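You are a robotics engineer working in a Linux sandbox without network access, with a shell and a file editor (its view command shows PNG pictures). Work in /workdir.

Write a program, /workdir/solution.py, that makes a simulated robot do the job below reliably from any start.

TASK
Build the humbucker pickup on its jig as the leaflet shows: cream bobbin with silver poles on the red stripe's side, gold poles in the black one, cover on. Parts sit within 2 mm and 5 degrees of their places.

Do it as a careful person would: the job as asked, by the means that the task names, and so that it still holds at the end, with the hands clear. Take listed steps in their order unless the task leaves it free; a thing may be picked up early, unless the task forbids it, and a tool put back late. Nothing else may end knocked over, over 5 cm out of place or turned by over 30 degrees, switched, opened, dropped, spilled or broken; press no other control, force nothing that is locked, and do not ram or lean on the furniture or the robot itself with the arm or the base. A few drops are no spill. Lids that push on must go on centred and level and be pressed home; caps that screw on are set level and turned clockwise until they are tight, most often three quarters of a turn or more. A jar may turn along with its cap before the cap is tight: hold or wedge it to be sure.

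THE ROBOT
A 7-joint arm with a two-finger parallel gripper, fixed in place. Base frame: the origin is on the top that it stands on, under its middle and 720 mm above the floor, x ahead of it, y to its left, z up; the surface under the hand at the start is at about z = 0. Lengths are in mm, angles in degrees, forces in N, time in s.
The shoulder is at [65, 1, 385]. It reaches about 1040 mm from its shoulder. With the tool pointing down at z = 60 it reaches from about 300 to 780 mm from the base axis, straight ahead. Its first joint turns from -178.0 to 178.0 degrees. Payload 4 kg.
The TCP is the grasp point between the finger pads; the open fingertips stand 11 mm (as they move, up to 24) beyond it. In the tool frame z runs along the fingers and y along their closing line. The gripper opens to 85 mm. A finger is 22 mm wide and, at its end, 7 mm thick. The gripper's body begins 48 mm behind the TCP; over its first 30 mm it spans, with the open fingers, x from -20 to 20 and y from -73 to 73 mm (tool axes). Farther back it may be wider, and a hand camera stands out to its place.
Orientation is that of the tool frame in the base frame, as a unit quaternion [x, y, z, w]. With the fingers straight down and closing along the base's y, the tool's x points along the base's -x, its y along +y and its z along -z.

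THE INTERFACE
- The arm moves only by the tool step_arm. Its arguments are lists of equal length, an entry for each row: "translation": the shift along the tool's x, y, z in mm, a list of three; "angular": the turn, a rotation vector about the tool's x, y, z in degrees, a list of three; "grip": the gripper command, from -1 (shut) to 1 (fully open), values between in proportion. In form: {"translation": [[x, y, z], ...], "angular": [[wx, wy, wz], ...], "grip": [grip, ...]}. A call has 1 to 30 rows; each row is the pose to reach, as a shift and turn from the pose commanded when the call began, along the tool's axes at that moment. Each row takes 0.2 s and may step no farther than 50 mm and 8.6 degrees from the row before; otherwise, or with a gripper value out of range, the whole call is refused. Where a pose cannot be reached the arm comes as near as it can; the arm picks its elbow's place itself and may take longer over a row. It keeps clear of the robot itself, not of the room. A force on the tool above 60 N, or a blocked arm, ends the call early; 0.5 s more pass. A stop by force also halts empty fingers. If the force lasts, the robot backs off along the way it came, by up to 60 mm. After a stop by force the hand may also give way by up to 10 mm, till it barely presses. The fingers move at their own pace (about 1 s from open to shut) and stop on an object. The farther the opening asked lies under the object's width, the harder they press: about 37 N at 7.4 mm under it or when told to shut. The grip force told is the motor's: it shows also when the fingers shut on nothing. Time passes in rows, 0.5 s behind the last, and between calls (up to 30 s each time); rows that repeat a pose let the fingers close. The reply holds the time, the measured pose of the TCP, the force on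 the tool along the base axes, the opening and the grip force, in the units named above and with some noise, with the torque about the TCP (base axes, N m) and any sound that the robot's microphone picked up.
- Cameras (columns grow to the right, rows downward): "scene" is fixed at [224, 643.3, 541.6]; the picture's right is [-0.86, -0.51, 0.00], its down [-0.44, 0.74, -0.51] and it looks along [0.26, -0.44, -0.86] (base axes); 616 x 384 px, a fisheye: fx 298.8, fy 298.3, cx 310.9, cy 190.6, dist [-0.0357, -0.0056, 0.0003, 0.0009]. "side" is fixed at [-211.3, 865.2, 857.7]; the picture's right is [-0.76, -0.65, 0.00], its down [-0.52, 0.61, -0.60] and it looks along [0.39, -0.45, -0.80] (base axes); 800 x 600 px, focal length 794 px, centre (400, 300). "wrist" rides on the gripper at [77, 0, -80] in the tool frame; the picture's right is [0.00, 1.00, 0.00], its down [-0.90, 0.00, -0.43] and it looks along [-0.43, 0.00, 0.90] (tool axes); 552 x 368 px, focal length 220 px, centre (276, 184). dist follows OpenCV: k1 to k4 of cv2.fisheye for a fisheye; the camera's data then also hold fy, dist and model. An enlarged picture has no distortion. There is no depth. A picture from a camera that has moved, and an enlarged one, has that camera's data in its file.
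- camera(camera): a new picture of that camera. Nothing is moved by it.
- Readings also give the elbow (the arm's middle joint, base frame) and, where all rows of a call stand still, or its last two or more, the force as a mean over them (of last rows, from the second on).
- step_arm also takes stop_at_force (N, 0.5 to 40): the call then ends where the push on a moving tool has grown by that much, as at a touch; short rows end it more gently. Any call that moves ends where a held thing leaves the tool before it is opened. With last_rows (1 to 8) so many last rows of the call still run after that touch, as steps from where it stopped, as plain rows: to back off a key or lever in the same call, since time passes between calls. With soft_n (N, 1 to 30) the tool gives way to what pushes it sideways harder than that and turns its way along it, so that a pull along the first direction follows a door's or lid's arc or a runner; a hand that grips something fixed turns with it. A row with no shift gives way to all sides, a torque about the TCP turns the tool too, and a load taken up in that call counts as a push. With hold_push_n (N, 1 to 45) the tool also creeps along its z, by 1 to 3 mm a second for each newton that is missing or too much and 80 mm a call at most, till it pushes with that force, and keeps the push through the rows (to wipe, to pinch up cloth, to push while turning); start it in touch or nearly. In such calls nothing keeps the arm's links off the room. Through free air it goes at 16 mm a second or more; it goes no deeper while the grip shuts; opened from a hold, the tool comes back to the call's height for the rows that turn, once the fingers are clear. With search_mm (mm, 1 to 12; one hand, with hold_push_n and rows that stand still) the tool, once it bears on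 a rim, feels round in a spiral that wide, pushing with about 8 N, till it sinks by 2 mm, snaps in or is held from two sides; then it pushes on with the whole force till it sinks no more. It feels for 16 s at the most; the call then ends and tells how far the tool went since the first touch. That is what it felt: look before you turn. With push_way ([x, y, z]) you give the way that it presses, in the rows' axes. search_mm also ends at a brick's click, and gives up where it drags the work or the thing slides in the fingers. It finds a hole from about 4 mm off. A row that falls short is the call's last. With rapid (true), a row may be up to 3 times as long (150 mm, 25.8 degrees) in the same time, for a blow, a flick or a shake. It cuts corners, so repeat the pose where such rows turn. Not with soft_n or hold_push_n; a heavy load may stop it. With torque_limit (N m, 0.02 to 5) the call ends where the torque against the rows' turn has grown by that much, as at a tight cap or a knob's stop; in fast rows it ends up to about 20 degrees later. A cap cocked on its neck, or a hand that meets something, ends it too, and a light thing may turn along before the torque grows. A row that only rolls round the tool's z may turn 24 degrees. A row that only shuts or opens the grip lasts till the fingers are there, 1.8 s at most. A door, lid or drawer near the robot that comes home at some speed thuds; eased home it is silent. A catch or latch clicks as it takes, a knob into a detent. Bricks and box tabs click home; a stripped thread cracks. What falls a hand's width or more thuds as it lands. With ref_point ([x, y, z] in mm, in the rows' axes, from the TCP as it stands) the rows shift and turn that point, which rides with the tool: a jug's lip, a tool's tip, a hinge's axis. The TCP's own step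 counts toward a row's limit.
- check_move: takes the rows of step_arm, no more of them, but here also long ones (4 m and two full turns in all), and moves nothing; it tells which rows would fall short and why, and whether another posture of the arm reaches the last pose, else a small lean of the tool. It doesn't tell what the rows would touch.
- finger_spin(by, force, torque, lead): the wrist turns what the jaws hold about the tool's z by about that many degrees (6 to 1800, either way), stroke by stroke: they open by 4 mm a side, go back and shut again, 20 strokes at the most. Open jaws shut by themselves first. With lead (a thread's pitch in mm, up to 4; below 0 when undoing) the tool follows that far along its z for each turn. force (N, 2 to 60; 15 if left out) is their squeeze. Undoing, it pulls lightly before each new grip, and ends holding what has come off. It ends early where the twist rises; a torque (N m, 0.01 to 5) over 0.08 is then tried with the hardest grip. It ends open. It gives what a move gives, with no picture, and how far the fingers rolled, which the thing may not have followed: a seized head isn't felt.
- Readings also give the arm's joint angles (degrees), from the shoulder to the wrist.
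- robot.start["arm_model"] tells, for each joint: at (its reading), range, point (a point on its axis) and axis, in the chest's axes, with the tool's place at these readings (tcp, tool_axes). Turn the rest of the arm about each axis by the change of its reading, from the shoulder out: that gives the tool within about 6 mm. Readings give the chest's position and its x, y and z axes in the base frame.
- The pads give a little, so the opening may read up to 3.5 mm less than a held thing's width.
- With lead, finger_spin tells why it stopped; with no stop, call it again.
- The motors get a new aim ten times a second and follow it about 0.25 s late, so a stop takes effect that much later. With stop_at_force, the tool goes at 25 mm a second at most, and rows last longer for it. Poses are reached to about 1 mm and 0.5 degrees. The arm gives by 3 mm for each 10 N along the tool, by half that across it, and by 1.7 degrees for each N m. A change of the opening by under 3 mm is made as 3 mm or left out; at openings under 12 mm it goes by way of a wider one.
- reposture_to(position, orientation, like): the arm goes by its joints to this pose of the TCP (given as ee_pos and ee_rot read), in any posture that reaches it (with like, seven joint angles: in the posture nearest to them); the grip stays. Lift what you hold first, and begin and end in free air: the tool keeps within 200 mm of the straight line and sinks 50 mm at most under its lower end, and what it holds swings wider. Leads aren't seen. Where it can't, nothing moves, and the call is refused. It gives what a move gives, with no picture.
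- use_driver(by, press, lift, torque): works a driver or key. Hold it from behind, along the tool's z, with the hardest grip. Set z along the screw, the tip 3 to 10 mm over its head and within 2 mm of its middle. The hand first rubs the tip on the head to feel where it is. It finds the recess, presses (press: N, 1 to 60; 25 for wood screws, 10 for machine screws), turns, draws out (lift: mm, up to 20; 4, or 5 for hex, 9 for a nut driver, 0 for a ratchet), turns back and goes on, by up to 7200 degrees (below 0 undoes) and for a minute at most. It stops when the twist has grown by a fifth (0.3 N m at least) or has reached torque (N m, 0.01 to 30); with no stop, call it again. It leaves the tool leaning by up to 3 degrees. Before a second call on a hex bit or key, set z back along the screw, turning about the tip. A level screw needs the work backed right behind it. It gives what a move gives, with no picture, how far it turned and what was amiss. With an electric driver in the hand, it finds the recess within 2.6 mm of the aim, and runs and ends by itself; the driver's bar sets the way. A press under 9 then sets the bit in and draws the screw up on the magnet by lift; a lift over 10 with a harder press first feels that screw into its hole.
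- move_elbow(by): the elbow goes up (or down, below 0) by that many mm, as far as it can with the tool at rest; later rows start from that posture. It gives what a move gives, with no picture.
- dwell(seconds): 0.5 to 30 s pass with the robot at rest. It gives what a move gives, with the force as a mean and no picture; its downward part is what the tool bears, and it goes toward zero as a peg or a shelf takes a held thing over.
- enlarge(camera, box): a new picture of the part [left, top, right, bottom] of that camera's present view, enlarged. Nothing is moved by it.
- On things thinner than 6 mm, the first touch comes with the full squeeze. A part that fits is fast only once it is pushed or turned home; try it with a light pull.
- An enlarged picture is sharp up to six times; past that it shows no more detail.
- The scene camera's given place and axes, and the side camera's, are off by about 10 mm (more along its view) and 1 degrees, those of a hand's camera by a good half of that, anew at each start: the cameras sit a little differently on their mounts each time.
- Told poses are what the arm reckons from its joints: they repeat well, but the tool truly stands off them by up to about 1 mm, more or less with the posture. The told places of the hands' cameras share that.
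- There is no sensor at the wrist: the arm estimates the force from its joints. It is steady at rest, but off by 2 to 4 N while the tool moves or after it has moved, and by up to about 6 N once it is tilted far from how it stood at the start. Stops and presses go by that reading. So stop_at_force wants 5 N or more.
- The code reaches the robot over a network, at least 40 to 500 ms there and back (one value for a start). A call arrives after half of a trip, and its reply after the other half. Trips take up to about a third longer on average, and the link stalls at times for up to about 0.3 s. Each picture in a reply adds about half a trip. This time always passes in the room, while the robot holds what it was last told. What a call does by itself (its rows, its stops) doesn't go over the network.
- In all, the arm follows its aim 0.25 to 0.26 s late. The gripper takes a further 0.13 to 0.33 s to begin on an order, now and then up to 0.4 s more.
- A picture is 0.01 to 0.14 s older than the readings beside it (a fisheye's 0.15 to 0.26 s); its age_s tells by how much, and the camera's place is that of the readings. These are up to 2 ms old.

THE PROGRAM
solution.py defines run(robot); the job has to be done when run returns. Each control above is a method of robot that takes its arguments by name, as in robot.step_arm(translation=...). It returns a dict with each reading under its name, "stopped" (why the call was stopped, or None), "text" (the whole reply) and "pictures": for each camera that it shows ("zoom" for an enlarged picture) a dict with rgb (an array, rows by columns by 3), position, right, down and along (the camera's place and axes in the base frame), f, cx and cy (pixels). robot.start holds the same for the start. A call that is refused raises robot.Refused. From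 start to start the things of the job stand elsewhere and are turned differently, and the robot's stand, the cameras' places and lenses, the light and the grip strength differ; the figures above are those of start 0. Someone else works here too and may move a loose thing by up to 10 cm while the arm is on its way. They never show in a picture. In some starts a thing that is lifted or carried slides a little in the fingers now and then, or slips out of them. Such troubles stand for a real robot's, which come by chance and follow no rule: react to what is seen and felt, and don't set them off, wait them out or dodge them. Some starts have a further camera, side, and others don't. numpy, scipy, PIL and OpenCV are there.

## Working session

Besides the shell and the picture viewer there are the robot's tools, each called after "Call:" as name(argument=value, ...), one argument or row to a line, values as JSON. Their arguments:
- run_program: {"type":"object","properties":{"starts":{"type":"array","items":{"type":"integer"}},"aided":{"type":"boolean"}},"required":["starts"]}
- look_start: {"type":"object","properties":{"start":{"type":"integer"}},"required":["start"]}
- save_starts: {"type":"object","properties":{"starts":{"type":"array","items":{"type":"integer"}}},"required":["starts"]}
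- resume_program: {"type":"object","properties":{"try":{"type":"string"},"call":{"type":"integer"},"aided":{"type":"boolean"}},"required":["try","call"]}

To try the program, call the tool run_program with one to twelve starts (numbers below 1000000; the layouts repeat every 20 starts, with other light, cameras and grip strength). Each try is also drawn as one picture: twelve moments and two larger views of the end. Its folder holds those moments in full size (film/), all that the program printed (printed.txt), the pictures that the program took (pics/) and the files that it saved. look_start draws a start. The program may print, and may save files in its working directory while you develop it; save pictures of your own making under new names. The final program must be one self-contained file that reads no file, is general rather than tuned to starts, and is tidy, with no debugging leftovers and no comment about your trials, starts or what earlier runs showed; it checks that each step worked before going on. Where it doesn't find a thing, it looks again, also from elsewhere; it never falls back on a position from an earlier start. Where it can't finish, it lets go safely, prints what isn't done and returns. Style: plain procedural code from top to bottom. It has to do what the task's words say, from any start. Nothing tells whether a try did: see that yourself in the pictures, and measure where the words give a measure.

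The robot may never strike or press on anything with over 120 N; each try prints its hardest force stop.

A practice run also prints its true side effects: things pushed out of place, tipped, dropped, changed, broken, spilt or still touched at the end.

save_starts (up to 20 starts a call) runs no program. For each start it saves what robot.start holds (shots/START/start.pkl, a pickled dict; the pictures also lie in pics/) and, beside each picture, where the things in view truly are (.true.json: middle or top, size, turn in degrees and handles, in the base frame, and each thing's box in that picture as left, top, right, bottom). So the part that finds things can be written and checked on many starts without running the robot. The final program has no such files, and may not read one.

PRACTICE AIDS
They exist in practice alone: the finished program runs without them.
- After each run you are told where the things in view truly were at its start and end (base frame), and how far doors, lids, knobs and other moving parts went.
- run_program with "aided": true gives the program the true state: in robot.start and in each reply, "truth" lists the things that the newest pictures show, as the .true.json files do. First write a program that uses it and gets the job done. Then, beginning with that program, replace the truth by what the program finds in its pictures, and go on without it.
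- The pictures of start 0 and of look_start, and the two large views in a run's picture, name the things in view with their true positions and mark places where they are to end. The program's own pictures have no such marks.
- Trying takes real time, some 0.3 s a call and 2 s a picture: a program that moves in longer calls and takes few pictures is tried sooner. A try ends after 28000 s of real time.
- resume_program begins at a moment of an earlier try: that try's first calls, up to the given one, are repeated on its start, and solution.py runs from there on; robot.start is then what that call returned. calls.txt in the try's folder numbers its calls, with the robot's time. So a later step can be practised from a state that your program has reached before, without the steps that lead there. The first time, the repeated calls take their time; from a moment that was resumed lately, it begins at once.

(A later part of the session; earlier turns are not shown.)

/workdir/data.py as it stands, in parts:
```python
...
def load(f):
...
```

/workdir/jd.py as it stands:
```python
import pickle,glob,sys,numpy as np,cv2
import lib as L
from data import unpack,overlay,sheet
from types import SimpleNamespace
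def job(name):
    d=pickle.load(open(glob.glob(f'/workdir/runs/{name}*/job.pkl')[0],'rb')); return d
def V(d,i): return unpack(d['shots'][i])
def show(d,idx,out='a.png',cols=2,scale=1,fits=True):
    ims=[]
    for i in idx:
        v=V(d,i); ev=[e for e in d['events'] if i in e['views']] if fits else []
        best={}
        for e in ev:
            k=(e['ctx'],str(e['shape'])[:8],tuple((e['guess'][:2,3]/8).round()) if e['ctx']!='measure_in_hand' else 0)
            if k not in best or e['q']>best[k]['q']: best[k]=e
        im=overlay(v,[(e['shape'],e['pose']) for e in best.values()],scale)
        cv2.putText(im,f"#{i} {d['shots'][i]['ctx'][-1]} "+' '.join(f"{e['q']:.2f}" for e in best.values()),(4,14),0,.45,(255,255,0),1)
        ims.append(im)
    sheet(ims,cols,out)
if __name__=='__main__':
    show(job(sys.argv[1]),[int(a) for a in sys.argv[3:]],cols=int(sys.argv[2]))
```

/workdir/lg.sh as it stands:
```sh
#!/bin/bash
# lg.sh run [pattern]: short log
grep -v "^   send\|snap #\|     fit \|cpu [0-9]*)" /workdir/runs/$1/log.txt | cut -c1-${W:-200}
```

```bash
cd /workdir && W=190 ./lg.sh 019_start301 | grep -v 'loose \(cover\|gold\|silver\|cream\|black\)' | awk '/DROP/{f=1} f' | head -50; echo =====;  W=190 ./lg.sh 019_start302 | grep -B9 -A1 '^ ! .*no free' | grep -v 'loose \(cover\)'
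```

```text
DROP baseplate at [ 0.3 -9.9 70.8] yaw 0.2 tilt 0.3 w 38.1
! try_step: test drop
> clear_up t136.1 baseplate
 > let_go t136.1
 > examine t140.1 plate
  > look_at_jig t142.3
    plan {'cost': 0.3} goal [476.  311.6 125. ] yaw 135.1 tilt 0.0
    plan {'cost': 0.4} goal [368.  203.3 125. ] yaw 135.1 tilt 0.0
   > fit_jig t149.2
    jig True [389.4 290.2   0. ] yaw 45.0 tilt 0.0  | off truth [0.4 0.2 0. ] yaw 45.0 tilt 0
  > seen_at_seat t149.2 baseplate
    at seat None
 > look_for t149.2 baseplate
  > look_closely t149.2 plate
   > inspect t149.2
    loose baseplate q0.88 [377.3 301.   31. ] yaw -139.4 tilt 18.3 | off truth [ 1.6 -0.3 -5.4] yaw 41.0 tilt 18
    loose baseplate q0.60 [376.8 301.4  35.4] yaw -139.3 tilt 23.8 | off truth [ 1.2 -0.  -1.1] yaw 41.0 tilt 18
> try_step t153.6 baseplate
 > pick t153.6 baseplate baseplate
    plan {'cost': 11.4, 'regrasp': True, 'span': 45.8, 'opening': 55.8} goal [376.6 301.3  50.6] yaw 40.6 tilt 3.4
  > confirm t169.4 baseplate
  ! confirm: the baseplate is not where it was seen
 ! pick: the baseplate is not where it was seen
! try_step: the baseplate is not where it was seen
> clear_up t169.4 baseplate
 > examine t171.0 plate
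  > look_at_jig t173.1
    plan {'cost': 0.1} goal [302.6 268.9 125. ] yaw -45.0 tilt 0.0
    plan {'cost': 0.1} goal [410.7 377.2 125. ] yaw -45.0 tilt 0.0
   > fit_jig t179.6
    jig True [389.1 290.3   0. ] yaw 45.1 tilt 0.0  | off truth [0.1 0.3 0. ] yaw 45.0 tilt 0
  > seen_at_seat t179.6 baseplate
    at seat None
> try_step t179.6 baseplate
 > pick t179.6 baseplate baseplate
    plan {'cost': 12.8, 'regrasp': True, 'span': 45.8, 'opening': 55.8} goal [394.8 316.9  51. ] yaw 40.6 tilt 3.4
  > confirm t191.4 baseplate
  ! confirm: the baseplate is not where it was seen
 ! pick: the baseplate is not where it was seen
! try_step: the baseplate is not where it was seen
> clear_up t191.4 baseplate
 > examine t192.8 plate
  > look_at_jig t195.0
    plan {'cost': 0.1} goal [410.3 377.2 125. ] yaw -44.9 tilt 0.0
    plan {'cost': 0.1} goal [302.2 268.9 125. ] yaw -44.9 tilt 0.0
   > fit_jig t201.6
    jig True [389.  290.3   0. ] yaw 45.1 tilt 0.0  | off truth [-0.   0.3  0. ] yaw 45.0 tilt 0
  > seen_at_seat t201.6 baseplate
    at seat None
> try_step t201.6 baseplate
=====
    loose gold pole q0.71 [ 307.3 -493.5   19.1] yaw 135.0 tilt 0.0 | off truth [-0.7  0.5 -0.4] yaw -146.0 tilt 0
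    loose gold pole q0.71 [ 253.8 -490.8   31.7] yaw 135.0 tilt 0.0 | off truth [-1.2  0.2 -0.8] yaw 135.0 tilt 0
    loose gold pole q0.63 [ 185.7 -533.8   27.7] yaw 135.0 tilt 0.0 | off truth [-1.3  1.2 -0.8] yaw -150.0 tilt 0
    loose silver pole q0.70 [ 248.8 -427.2   19. ] yaw 135.0 tilt 0.0 | off truth [-1.2  0.8 -0.6] yaw 48.0 tilt 0
    loose silver pole q0.66 [ 351.7 -495.5   19.1] yaw 135.0 tilt 0.0 | off truth [-1.3  0.5 -0.5] yaw -163.0 tilt 0
    loose silver pole q0.64 [ 134.7 -313.2   18.7] yaw 135.0 tilt 0.0 | off truth [-1.3  0.8 -0.8] yaw 113.0 tilt 0
    loose silver pole q0.50 [ 147.8 -502.5   13.8] yaw 119.3 tilt 0.0 LYING | off truth [-0.6  1.2 -0.2] yaw -149.0 tilt 90
> try_step t337.2 silver pole
 > pick t337.2 cover silver pole
 ! pick: no free way was found
! try_step: no free way was found
--
    at seat None
  > seen_at_seat t354.4 gold pole
    at seat None
  > seen_at_seat t354.4 gold pole
    at seat None
  > seen_at_seat t354.4 gold pole
    at seat None
> try_step t354.4 silver pole
 > pick t354.4 cover silver pole
 ! pick: no free way was found
! try_step: no free way was found
--
  > lower_in t448.4
    lowered True  play 4.0 off [0.03 0.58 4.  ]
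  > let_go t454.9
 > fit_jig t458.8
    jig True [  97.8 -423.4    0. ] yaw 135.0 tilt 0.0  | off truth [-1.2  0.6 -0. ] yaw 135.0 tilt 0
 > seen_at_seat t458.8 silver pole
    at seat [ 0.02  0.18  0.03  0.    0.   -0.  ] silver pole q0.67 [ 112.6 -423.    51.6] yaw 134.7 tilt 0.0 | off truth [-0.4  0.   0.1] yaw -146.0 tilt 0
> try_step t458.8 silver pole
 > pick t458.8 cover silver pole
 ! pick: no free way was found
! try_step: no free way was found
```

```bash
cd /workdir && grep -n 'loose cover' runs/019_start302/log.txt | cut -c1-120 | head -5; awk '/DROP/{f=1} f' runs/019_start310/log.txt | grep -v '     fit\|loose' | sed -n '20,44p' | cut -c1-210; python3 - <<'E'
from jd import *
d=pickle.load(open('/workdir/runs/019_start310/job.pkl','rb')); 
print([(i,s['ctx'][-1]) for i,s in enumerate(d['shots'])][18:30])
show(d,[22,23,24,25],cols=2)
E
```

```text
48:    loose cover q0.91 [ 216.8 -618.6   25. ] yaw 149.2 tilt 0.0 | off truth [-1.2  0.4  0. ] yaw -31.0 tilt 0
90:    loose cover q0.91 [ 216.8 -618.6   25. ] yaw 149.2 tilt 0.0 | off truth [-1.2  0.4  0. ] yaw -31.0 tilt 0
260:    loose cover q0.91 [ 216.8 -618.6   25. ] yaw 149.2 tilt 0.0 | off truth [-1.2  0.4  0. ] yaw -31.0 tilt 0
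430:    loose cover q0.91 [ 216.8 -618.6   25. ] yaw 149.2 tilt 0.0 | off truth [-1.2  0.4  0. ] yaw -31.0 tilt 0
445:    loose cover q0.91 [ 216.8 -618.6   25. ] yaw 149.2 tilt 0.0 | off truth [-1.2  0.4  0. ] yaw -31.0 tilt 0
 > look_for t134.5 baseplate
  > look_closely t134.5 plate
   > inspect t134.5
   send n3 t136.6 [ 353.9 -138.7  135. ] yaw -90.1 tilt 0.0 err [-0.3 -0.1  0.1] F[-1.2, 2.4, -1.8] w84.8 q[-13, 32, 16, 130, -26, 21, -38]  
   snap #22 ['inspect'] f473
   send n6 t139.2 [ 493.9 -138.9  135. ] yaw -90.1 tilt 0.0 err [0.2 0.5 0. ] F[-2.3, 1.8, -1.6] w84.8 q[-4, 42, 22, 105, -24, 37, -51]  
   snap #23 ['inspect'] f467
     (inspect cpu 5)
    (look_closely cpu 5)
   (look_for cpu 5)
  (clear_up cpu 5)
> try_step t139.2 baseplate
 > pick t139.2 baseplate baseplate
   send n4 t146.4 [ 493.9 -138.8  135. ] yaw -90.1 tilt 0.0 err [-0.   0.5 -0.1] F[-2.3, 2.0, -1.6] w55.9 q[-4, 42, 22, 105, -24, 37, -51]  
   send n21 t154.6 [ 368.3 -141.7   82.8] yaw -4.7 tilt 20.0 err [-0.2  0.1  0.4] F[2.0, 2.6, -1.1] w55.9 q[13, 47, 27, 132, 16, 3, -15]  
    plan {'cost': 4.1, 'regrasp': False, 'span': 45.8, 'opening': 60.8} goal [ 367.3 -153.2   50.8] yaw -4.7 tilt 20.0
   send n4 t156.5 [ 368.3 -141.6   82.8] yaw -4.7 tilt 20.0 err [-0.2  0.   0.4] F[2.0, 2.7, -1.1] w60.9 q[13, 47, 27, 132, 16, 3, -15]  
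  > confirm t156.5 baseplate
   snap #24 ['confirm'] f426
    confirmed baseplate q0.80 [ 391.1 -161.6   32.9] yaw -4.6 tilt 25.0 | off truth [ 0.  -2.3 -4.5] yaw 175.0 tilt 24
   send n2 t158.0 [ 368.5 -141.7   82.8] yaw -4.6 tilt 20.0 err [-0.4  0.1  0.4] F[2.0, 2.6, -1.1] w60.9 q[13, 47, 27, 132, 16, 3, -15]  
   send n15 t161.7 [ 367.4 -155.3   45.2] yaw -4.6 tilt 20.0 err [ 0.1 -0.8 -0.2] F[-1.7, 3.2, -0.2] w60.9 q[10, 54, 26, 131, 16, -3, -15] {'stop_at_force': 7} 
   send n4 t163.8 [ 367.4 -155.4   45.2] yaw -4.6 tilt 20.0 err [0.1 1.4 0.2] F[-1.0, 3.3, 2.8] w51.2 q[10, 53, 26, 131, 16, -3, -15]  
   send n5 t165.6 [ 367.4 -155.2   75.2] yaw -4.6 tilt 19.9 err [-0.5  0.4  0. ] F[0.2, 3.0, -11.1] w50.0 q[10, 48, 26, 132, 17, 2, -14]  
 > set_down t165.6
[(18, 'inspect'), (19, 'confirm'), (20, 'look_at_jig'), (21, 'look_at_jig'), (22, 'inspect'), (23, 'inspect'), (24, 'confirm'), (25, 'measure_in_hand'), (26, 'clear_up'), (27, 'look_at_jig'), (28, 'look_at_jig'), (29, 'look_at_jig')]
```

View /workdir/pics/a.png

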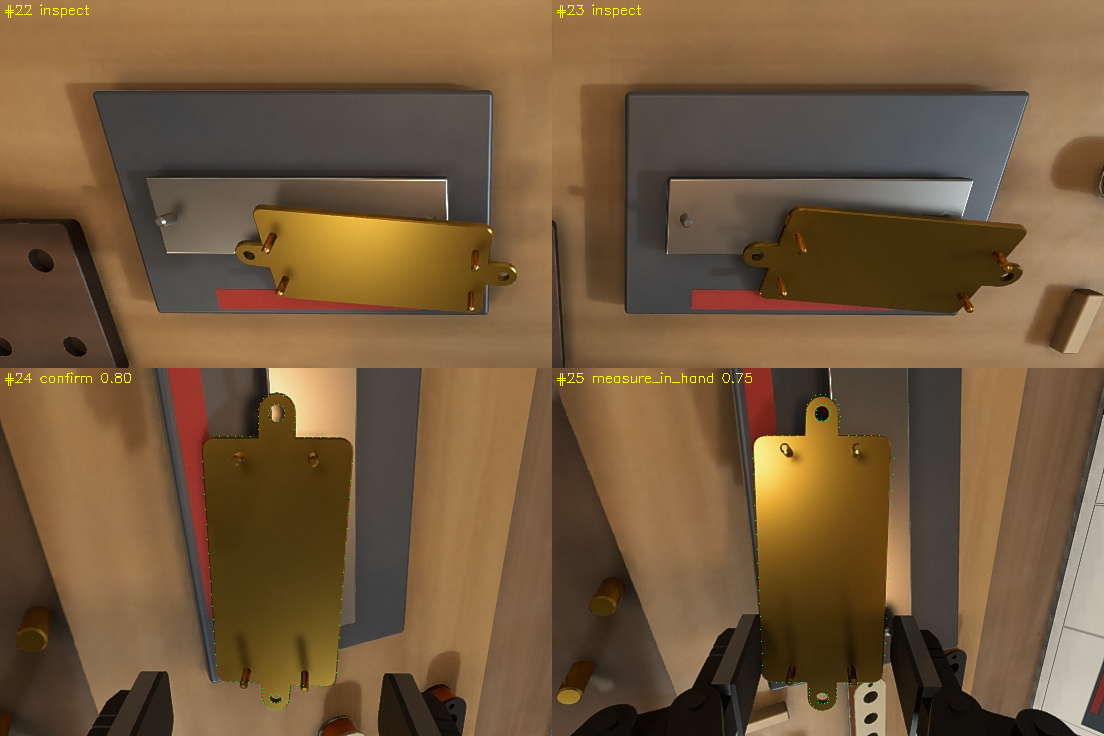

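```bash
cd /workdir && ls && wc -l src/* && cat build.sh && cat src/9_job.py
```

```text
build.sh
data.py
dev_common.py
dev_drop.py
dev_job.py
dev_survey.py
dev_t.py
ed.py
good_017.py
good_017_dev.py
ins.pkl
jd.py
lay.py
lg.sh
lib.py
m.png
m1.py
m2.py
m3.py
meas.py
mont.py
mv.py
mv2.py
pics
runs
seatf.pkl
seats.pkl
shots
solution.py
src
start0
t1.py
t10.py
t11.py
t12.py
t13.py
t14.py
t15.py
t16.py
t17.py
t18.py
t19.py
t2.py
t20.py
t21.py
t22.py
t23.py
t3.py
t4.py
t5.py
t6.py
t7.py
t8.py
t9.py
x1.npy
  109 src/1_geometry.py
  118 src/2_outlines.py
  242 src/3_vision.py
  132 src/4_room.py
  254 src/5_motion.py
  131 src/6_station.py
  250 src/7_parts.py
  154 src/8_planning.py
  355 src/9_job.py
 1745 total
#!/bin/bash
# build.sh [dev files...]: solution.py = src/* + dev files; lib.py = src/* alone
cd /workdir; cat src/*.py | python3 -c "import sys;print(sys.stdin.read().rstrip())" > lib.py; cat lib.py "$@" > solution.py; python3 -c "import solution"
# ---------------------------------------------------------------- watching the build

SEEN_WELL = {"plate": 0.4, "bobbin": 0.5, "pole": 0.3, "cover": 0.35}


def surround(shape, pose, margin):
    """The corners of a box round a part."""
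    length, width, height = SIZE[shape]
    length = 113 if shape == "plate" else length
    return apply(pose, list(product((-length / 2 - margin, length / 2 + margin),
                                    (-width / 2 - margin, width / 2 + margin), (-height - margin, margin))))


def seat_of(cell, step):
    """Where the step's part belongs. Parts have play on their pins, so a pole goes by its own bobbin."""
    for host in cell.built:
        if step.shape == "pole" and host.shape == "bobbin" and host.step.place[1] == step.place[1]:
            return host.pose @ shift(*np.subtract(step.place, host.step.place))
    return cell.jig @ shift(*step.place)


def move_jig(cell, jig):
    for part in cell.built:
        part.pose = jig @ inv(cell.jig) @ part.pose
    cell.jig = jig


def fit_jig(cell, views):
    """Measures the jig and the parts on it anew; tells whether it is still about where it was."""
    shape = [("jig", np.eye(4))] + [(part.shape, shift(*part.step.place)) for part in cell.built
                                    if part.shape != "pole"]
    covered = hidden_by(cell.built + cell.loose + ([cell.held] if cell.held else []))
    poles = [b for part in cell.built if part.shape == "pole" for b in part_blocks(part.shape, part.pose)]

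    def hidden(eye, points):
        return covered(eye, points) | (distances(poles, points) < 1.5)

    jig = best_fit(shape, [cell.jig @ shift(x) for x in (0, -2, 2)], views, (1.5, 1.5, 0, 0, 0, 1),
                   (2, 1.5, 1, 0.7, 0.5), hidden=hidden)[0]
    alone, quality = fit("jig", jig, views, (1, 1, 1.5, 0.7, 0.7, 0.5), (2, 1.5, 1, 0.7), hidden=hidden)
    if quality < 0.45 or norm(alone[:2, 3] - jig[:2, 3]) > 2.5:
        return False
    cell.jig = jig
    for part in sorted(cell.built, key=lambda part: part.shape == "pole"):
        part.pose = seat_of(cell, part.step)
        if part.shape == "bobbin":
            pose, quality = fit("bobbin", part.pose, views, (1, 1, 0.7, 0, 0, 1), (1.5, 1, 0.7, 0.5, 0.4), hidden=hidden)
            part.pose = pose if quality > SEEN_WELL["bobbin"] else part.pose
    return True


def track_jig(cell):
    """The same from where the hand is."""
    return fit_jig(cell, [snap(cell, corners_of(cell.jig @ shift(z=JIG_BASE), (82, 52)))])


def look_at_jig(cell):
    """Two views of the jig, which is searched for if it has been moved."""
    for _ in range(3):
        views = look_twice(cell, cell.jig @ shift(z=35), (85, 55), 170, 0.45)
        if fit_jig(cell, views):
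            return views
        yaw = yaw_of(cell.board)
        overview = look(cell, cell.jig, (190, 150), (0, 0, 330), (yaw - 90, yaw + 90, yaw, yaw + 180))
        for _, jig in jig_candidates(overview, cell.jig, (150, 150), 1.2)[:1]:
            move_jig(cell, fit("jig", jig, [overview], (3, 3, 0, 0, 0, 3), (3, 2, 1.5, 1))[0])
    raise Trouble("the jig is not where it was")


def fills_hole(seat, views):
    """Tells a pole from its empty hole by the height at which views from either side show a ring."""
    top, hole = (fit(ring, seat, views, (0.8, 0.8, 0.4, 0, 0, 0), (1.5, 1, 0.7, 0.5))[1]
                 for ring in ("pole top", "hole"))
    return top > hole - 0.38


def seen_at_seat(cell, step, views):
    """The part that these views show in or just over the step's seat, or None."""
    spread = (0.3, 0.3, 2, 0, 0, 0) if step.shape == "pole" else (0.8, 0.8, 1.5, 2, 2, 0.8)
    hidden = hidden_by([part for part in cell.built if part.step is not step])
    seat = seat_of(cell, step)
    pose, quality = best_fit(step.shape, [seat @ shift(z=z) for z in (0, 3, 6, 9, 12, 14)], views, spread,
                             (1.5, 1, 0.7, 0.5), hidden=hidden)
    height = pose[2, 3] - seat[2, 3]
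    if quality < SEEN_WELL[step.shape] or height < -2.5:
        return None
    if step.shape == "pole" and len(views) > 1 and height < 2 and not fills_hole(seat, views):
        return None
    return as_part(step.shape, pose, quality, views)


def is_seated(cell, step, part):
    """Whether this is the step's part, sitting at its seat."""
    if part is None or part.name != step.name:
        return False
    off = to_vector(inv(seat_of(cell, step)) @ part.pose)
    return norm(off[:2]) < 1.8 and off[2] < 1.8 and norm(off[3:]) < 3.5


def count_as_fitted(cell, step, part):
    part.step, part.pose = step, seat_of(cell, step)
    cell.loose = [other for other in cell.loose if not (other.shape == part.shape and overlap(other, part))]
    cell.built.append(part)


def examine(cell, shape):
    """Looks from both ends at what is in the seats for parts of this shape."""
    set_opening(cell, FULL_OPENING)
    views = look_at_jig(cell)
    for step in STEPS:
        if step.shape == shape:
            cell.built = [part for part in cell.built if part.step is not step]
            part = seen_at_seat(cell, step, views)
            if is_seated(cell, step, part):
                count_as_fitted(cell, step, part)
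            elif part is not None:
                part.close_up = True
                cell.loose = best_apart(cell.loose + [part])


# ---------------------------------------------------------------- handling a part

# A shiny pole in the fingers is this much nearer to the camera's side than its outline looks.
SHINE_OFFSET = 0.35
# Where to aim, attempt by attempt, from where the seat is seen: along and across the fingers' width.
AIM_OFFSETS = ((0, 0), (0, 0), (-0.7, 0), (0.7, 0), (0, -0.5), (0, 0.5), (0, 0))


def is_gripping(cell):
    return cell.held is not None and cell.reading["grip_width"] > SIZE[cell.held.shape][1] - 3.6


def check_grip(cell):
    if not is_gripping(cell):
        raise Trouble(f"the {cell.held.name} is not in the fingers")


def confirm(cell, part):
    """Looks at the part from just over it; returns how far it stands off what was thought."""
    view = snap(cell, surround(part.shape, part.pose, 6))
    upright_pole = part.shape == "pole" and tilt_of(part.pose) < 10
    guesses = [shift(x, y) @ part.pose for x, y in ((0, 0), (2, 0), (-2, 0), (0, 2), (0, -2))]
    pose, quality = best_fit(part.shape, guesses, [view], (2, 2, 0, 0, 0, 0 if upright_pole else 3),
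                             (2, 1.5, 1, 0.7, 0.5), shift(*middle_of(part.shape, part.pose)),
                             hidden_by([other for other in cell.loose + cell.built if other is not part]))
    if part.shape == "pole":
        quality = max(quality, pole_quality(pose, [view]))
    if quality < SEEN_WELL[part.shape] or as_part(part.shape, pose, quality, [view]).name != part.name:
        raise Trouble(f"the {part.name} is not where it was seen")
    change, part.pose = pose @ inv(part.pose), pose
    return change


def pick(cell, part, step):
    """Takes the part and lifts it; tells whether it has to be set down and taken anew."""
    width = SIZE[part.shape][1]
    cell.mishaps.append(part.pose)
    set_opening(cell, width + 10)
    plan = travel(cell, grasps(cell, part, seat_of(cell, step)))
    cell.mishaps[-1] = plan.goal
    set_opening(cell, plan.opening)
    change = confirm(cell, part)
    stop, goal = change @ plan.stop, change @ plan.goal
    away = (stop - goal)[:3, 3] / norm((stop - goal)[:3, 3])
    sinking = tip_reach(width) - tip_reach(plan.opening)
    on_floor = hand_gap(fixtures(cell), [width], shift(*away * -1.5) @ goal) < 0
    glide(cell, stop)
    stopped = glide(cell, shift(*away * (-sinking - 3) * on_floor) @ goal, 3, stop_at_force=7)
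    if (cell.tool - goal)[:3, 3] @ away > 2.5:
        glide(cell, stop)
        raise Trouble(f"the fingers met something on their way to the {part.name}")
    if stopped:
        glide(cell, shift(*away * (sinking + 0.7)) @ cell.tool)
    set_opening(cell, width - 8)
    part.in_hand = squared(part.shape, inv(cell.tool) @ part.pose, cell.reading["grip_width"])
    cell.loose.remove(part)
    cell.held = part
    check_grip(cell)
    askew = abs(cell.reading["grip_width"] - width) > 1.5
    glide(cell, shift(z=30) @ cell.aim, 8)
    check_grip(cell)
    cell.mishaps.pop()
    return plan.regrasp or askew


def measure_in_hand(cell):
    """Finds how the part sits in the fingers, where it may have slid or swung; tells whether it could."""
    check_grip(cell)
    part = cell.held
    part.pose = cell.tool @ part.in_hand
    view = snap(cell, surround(part.shape, part.pose, 7))
    pads = view.tool @ shift(z=tip_reach(SIZE[part.shape][1]) - 4)
    guesses = [pads @ shift(slide, 0, sink) @ turn(y=swing) @ inv(pads) @ view.tool @ part.in_hand
               for slide, sink, swing in sorted(product((0, -4, 4), (0, 4), (0, -10, 10)), key=np.count_nonzero)]
    pose, quality = best_fit(part.shape, guesses, [view], (2, 0.6, 1, 1, 2, 0.7), (2.5, 1.5, 1, 0.7, 0.5, 0.4), pads)
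    if quality <= SEEN_WELL[part.shape]:
        return False
    part.in_hand = shift(SHINE_OFFSET * (part.shape == "pole")) @ inv(view.tool) @ pose
    part.pose = view.tool @ part.in_hand
    return True


def let_go(cell):
    """Opens the fingers a little and lifts them off the part."""
    cell.held = None
    cell.doubt = cell.tool[:3, 3]
    set_opening(cell, cell.reading["grip_width"] + 6)
    glide(cell, shift(z=45) @ cell.aim, 8)


def set_down(cell):
    """Puts the held part on a free stretch of the board."""
    part = cell.held
    measure_in_hand(cell)
    plan = travel(cell, resting_places(cell, part))
    resting = plan.goal @ part.in_hand
    measure_in_hand(cell)
    goal = resting @ inv(part.in_hand)
    glide(cell, shift(z=12) @ goal, 6)
    if glide(cell, shift(z=-4) @ goal, 2, stop_at_force=6):
        glide(cell, shift(z=0.5) @ cell.tool)
    check_grip(cell)
    part.pose, part.close_up = resting, False
    cell.loose.append(part)
    let_go(cell)
    cell.doubt = resting[:3, 3]


def lower_in(cell, plan, seat, by_feel):
    """Lowers the held part onto its seat, feeling round for the holes if asked; tells whether it is well in."""
    def is_in():
        check_grip(cell)
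        return (cell.tool @ cell.held.in_hand)[2, 3] - seat[2, 3] < max(plan.play, 0) + 2

    glide(cell, plan.stop)
    glide(cell, shift(z=-10) @ plan.stop, 5)
    check_grip(cell)
    glide(cell, plan.goal, 1.2, stop_at_force=8)
    if by_feel and not is_in():
        send(cell, [cell.aim] * 3, hold_push_n=8, search_mm=4, push_way=(-cell.aim[2, :3]).tolist())
        if plan.play > 0:
            glide(cell, shift(z=1) @ cell.aim)
    return is_in()


def insert(cell, step):
    """Brings the held part over its seat, aims it by sight, lowers it until it is well in, and lets go."""
    part = cell.held
    plan = travel(cell, placings(cell, part, part.in_hand, seat_of(cell, step)))
    for attempt, offset in enumerate(AIM_OFFSETS, start=1):
        if not measure_in_hand(cell):
            raise Trouble(f"the {part.name} does not sit well in the fingers")
        if not track_jig(cell):
            raise Trouble("the jig is not where it was")
        seat = shift(*cell.tool[:2, :2] @ offset) @ seat_of(cell, step)
        plans = [again for again in placings(cell, part, part.in_hand, seat) if again.yaw == plan.yaw]
        if not plans:
            break
        plan = plans[0]
        if lower_in(cell, plan, seat, by_feel=attempt == len(AIM_OFFSETS)):
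            let_go(cell)
            return
        glide(cell, shift(z=plan.stop[2, 3] - cell.aim[2, 3]) @ cell.aim, 6)
    raise Trouble(f"the {part.name} does not go in")


# ---------------------------------------------------------------- the job

MOST_TRIES = 30


def choose(cell, name):
    """The loose part of this name that is easiest to take, unless one has landed on the build."""
    def in_the_way(part):
        return within(cell.jig, (58, 34), part)

    def difficulty(part):
        mishaps = sum(norm(mishap[:2, 3] - part.pose[:2, 3]) < 25 for mishap in cell.mishaps)
        return mishaps + (tilt_of(part.pose) > 10) * 0.3 - part.quality - 2 * in_the_way(part)

    if min((difficulty(part) for part in cell.loose if part.name == name), default=np.inf) > 2 + cell.surveys:
        survey(cell)
    stock = [part for part in cell.loose if part.name == name or in_the_way(part)]
    if not stock:
        raise Trouble(f"no {name} was found")
    return min(stock, key=difficulty)


def try_step(cell, step):
    """Fits the step's part, or else gets nearer to that; cell.doubt is left at where to look next."""
    part = choose(cell, step.name)
    cell.doubt = middle_of(part.shape, part.pose)
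    if not part.close_up and (tilt_of(part.pose) > 4 or part.quality < 0.4):
        return
    if pick(cell, part, step) or part.name != step.name:
        set_down(cell)
        return
    insert(cell, step)
    count_as_fitted(cell, step, part)
    looks_right = track_jig(cell) and is_seated(
        cell, step, seen_at_seat(cell, step, [snap(cell, surround(part.shape, part.pose, 12))]))
    if not looks_right or all(other.name != step.name for other in missing(cell)):
        examine(cell, step.shape)
    if step in missing(cell):
        raise Trouble(f"the {step.name} is not seated")
    cell.doubt = None


def clear_up(cell, step):
    """Frees the hand, and looks at the place where things may have changed."""
    if is_gripping(cell):
        if not track_jig(cell):
            look_at_jig(cell)
        set_down(cell)
    elif cell.held:
        let_go(cell)
    rise(cell, 110)
    if norm(cell.doubt[:2] - cell.jig[:2, 3]) < 60:
        examine(cell, step.shape)
    if shortfall(cell, step.name, 0.33) > 0 or norm(cell.doubt[:2] - cell.jig[:2, 3]) >= 60:
        look_for(cell, step, cell.doubt)
    cell.doubt = None


def build(cell):
    """Works through the leaflet's steps; whatever goes wrong is looked at and tried again."""
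    step, tries = None, Counter()
    while missing(cell) or cell.doubt is not None:
        if cell.doubt is None:
            step = missing(cell)[0]
        tries[step] += 1
        if tries[step] > MOST_TRIES:
            raise Trouble(f"the {step.name} could not be fitted")
        try:
            if cell.doubt is None:
                try_step(cell, step)
            else:
                clear_up(cell, step)
        except Trouble as trouble:
            print(f"Trying again: {trouble}.")


def run(robot):
    cell = new_cell(robot)
    try:
        find_station(cell)
        survey(cell)
        build(cell)
        print("The pickup is built.")
    except (Trouble, robot.Refused) as trouble:
        print(f"Stopped: {trouble}. Not fitted: {', '.join(step.name for step in missing(cell))}.")
        if is_gripping(cell):
            glide(cell, shift(z=24 - cell.aim[2, 3]) @ cell.aim, 4, stop_at_force=6)
            let_go(cell)
    rise(cell, 180)
```

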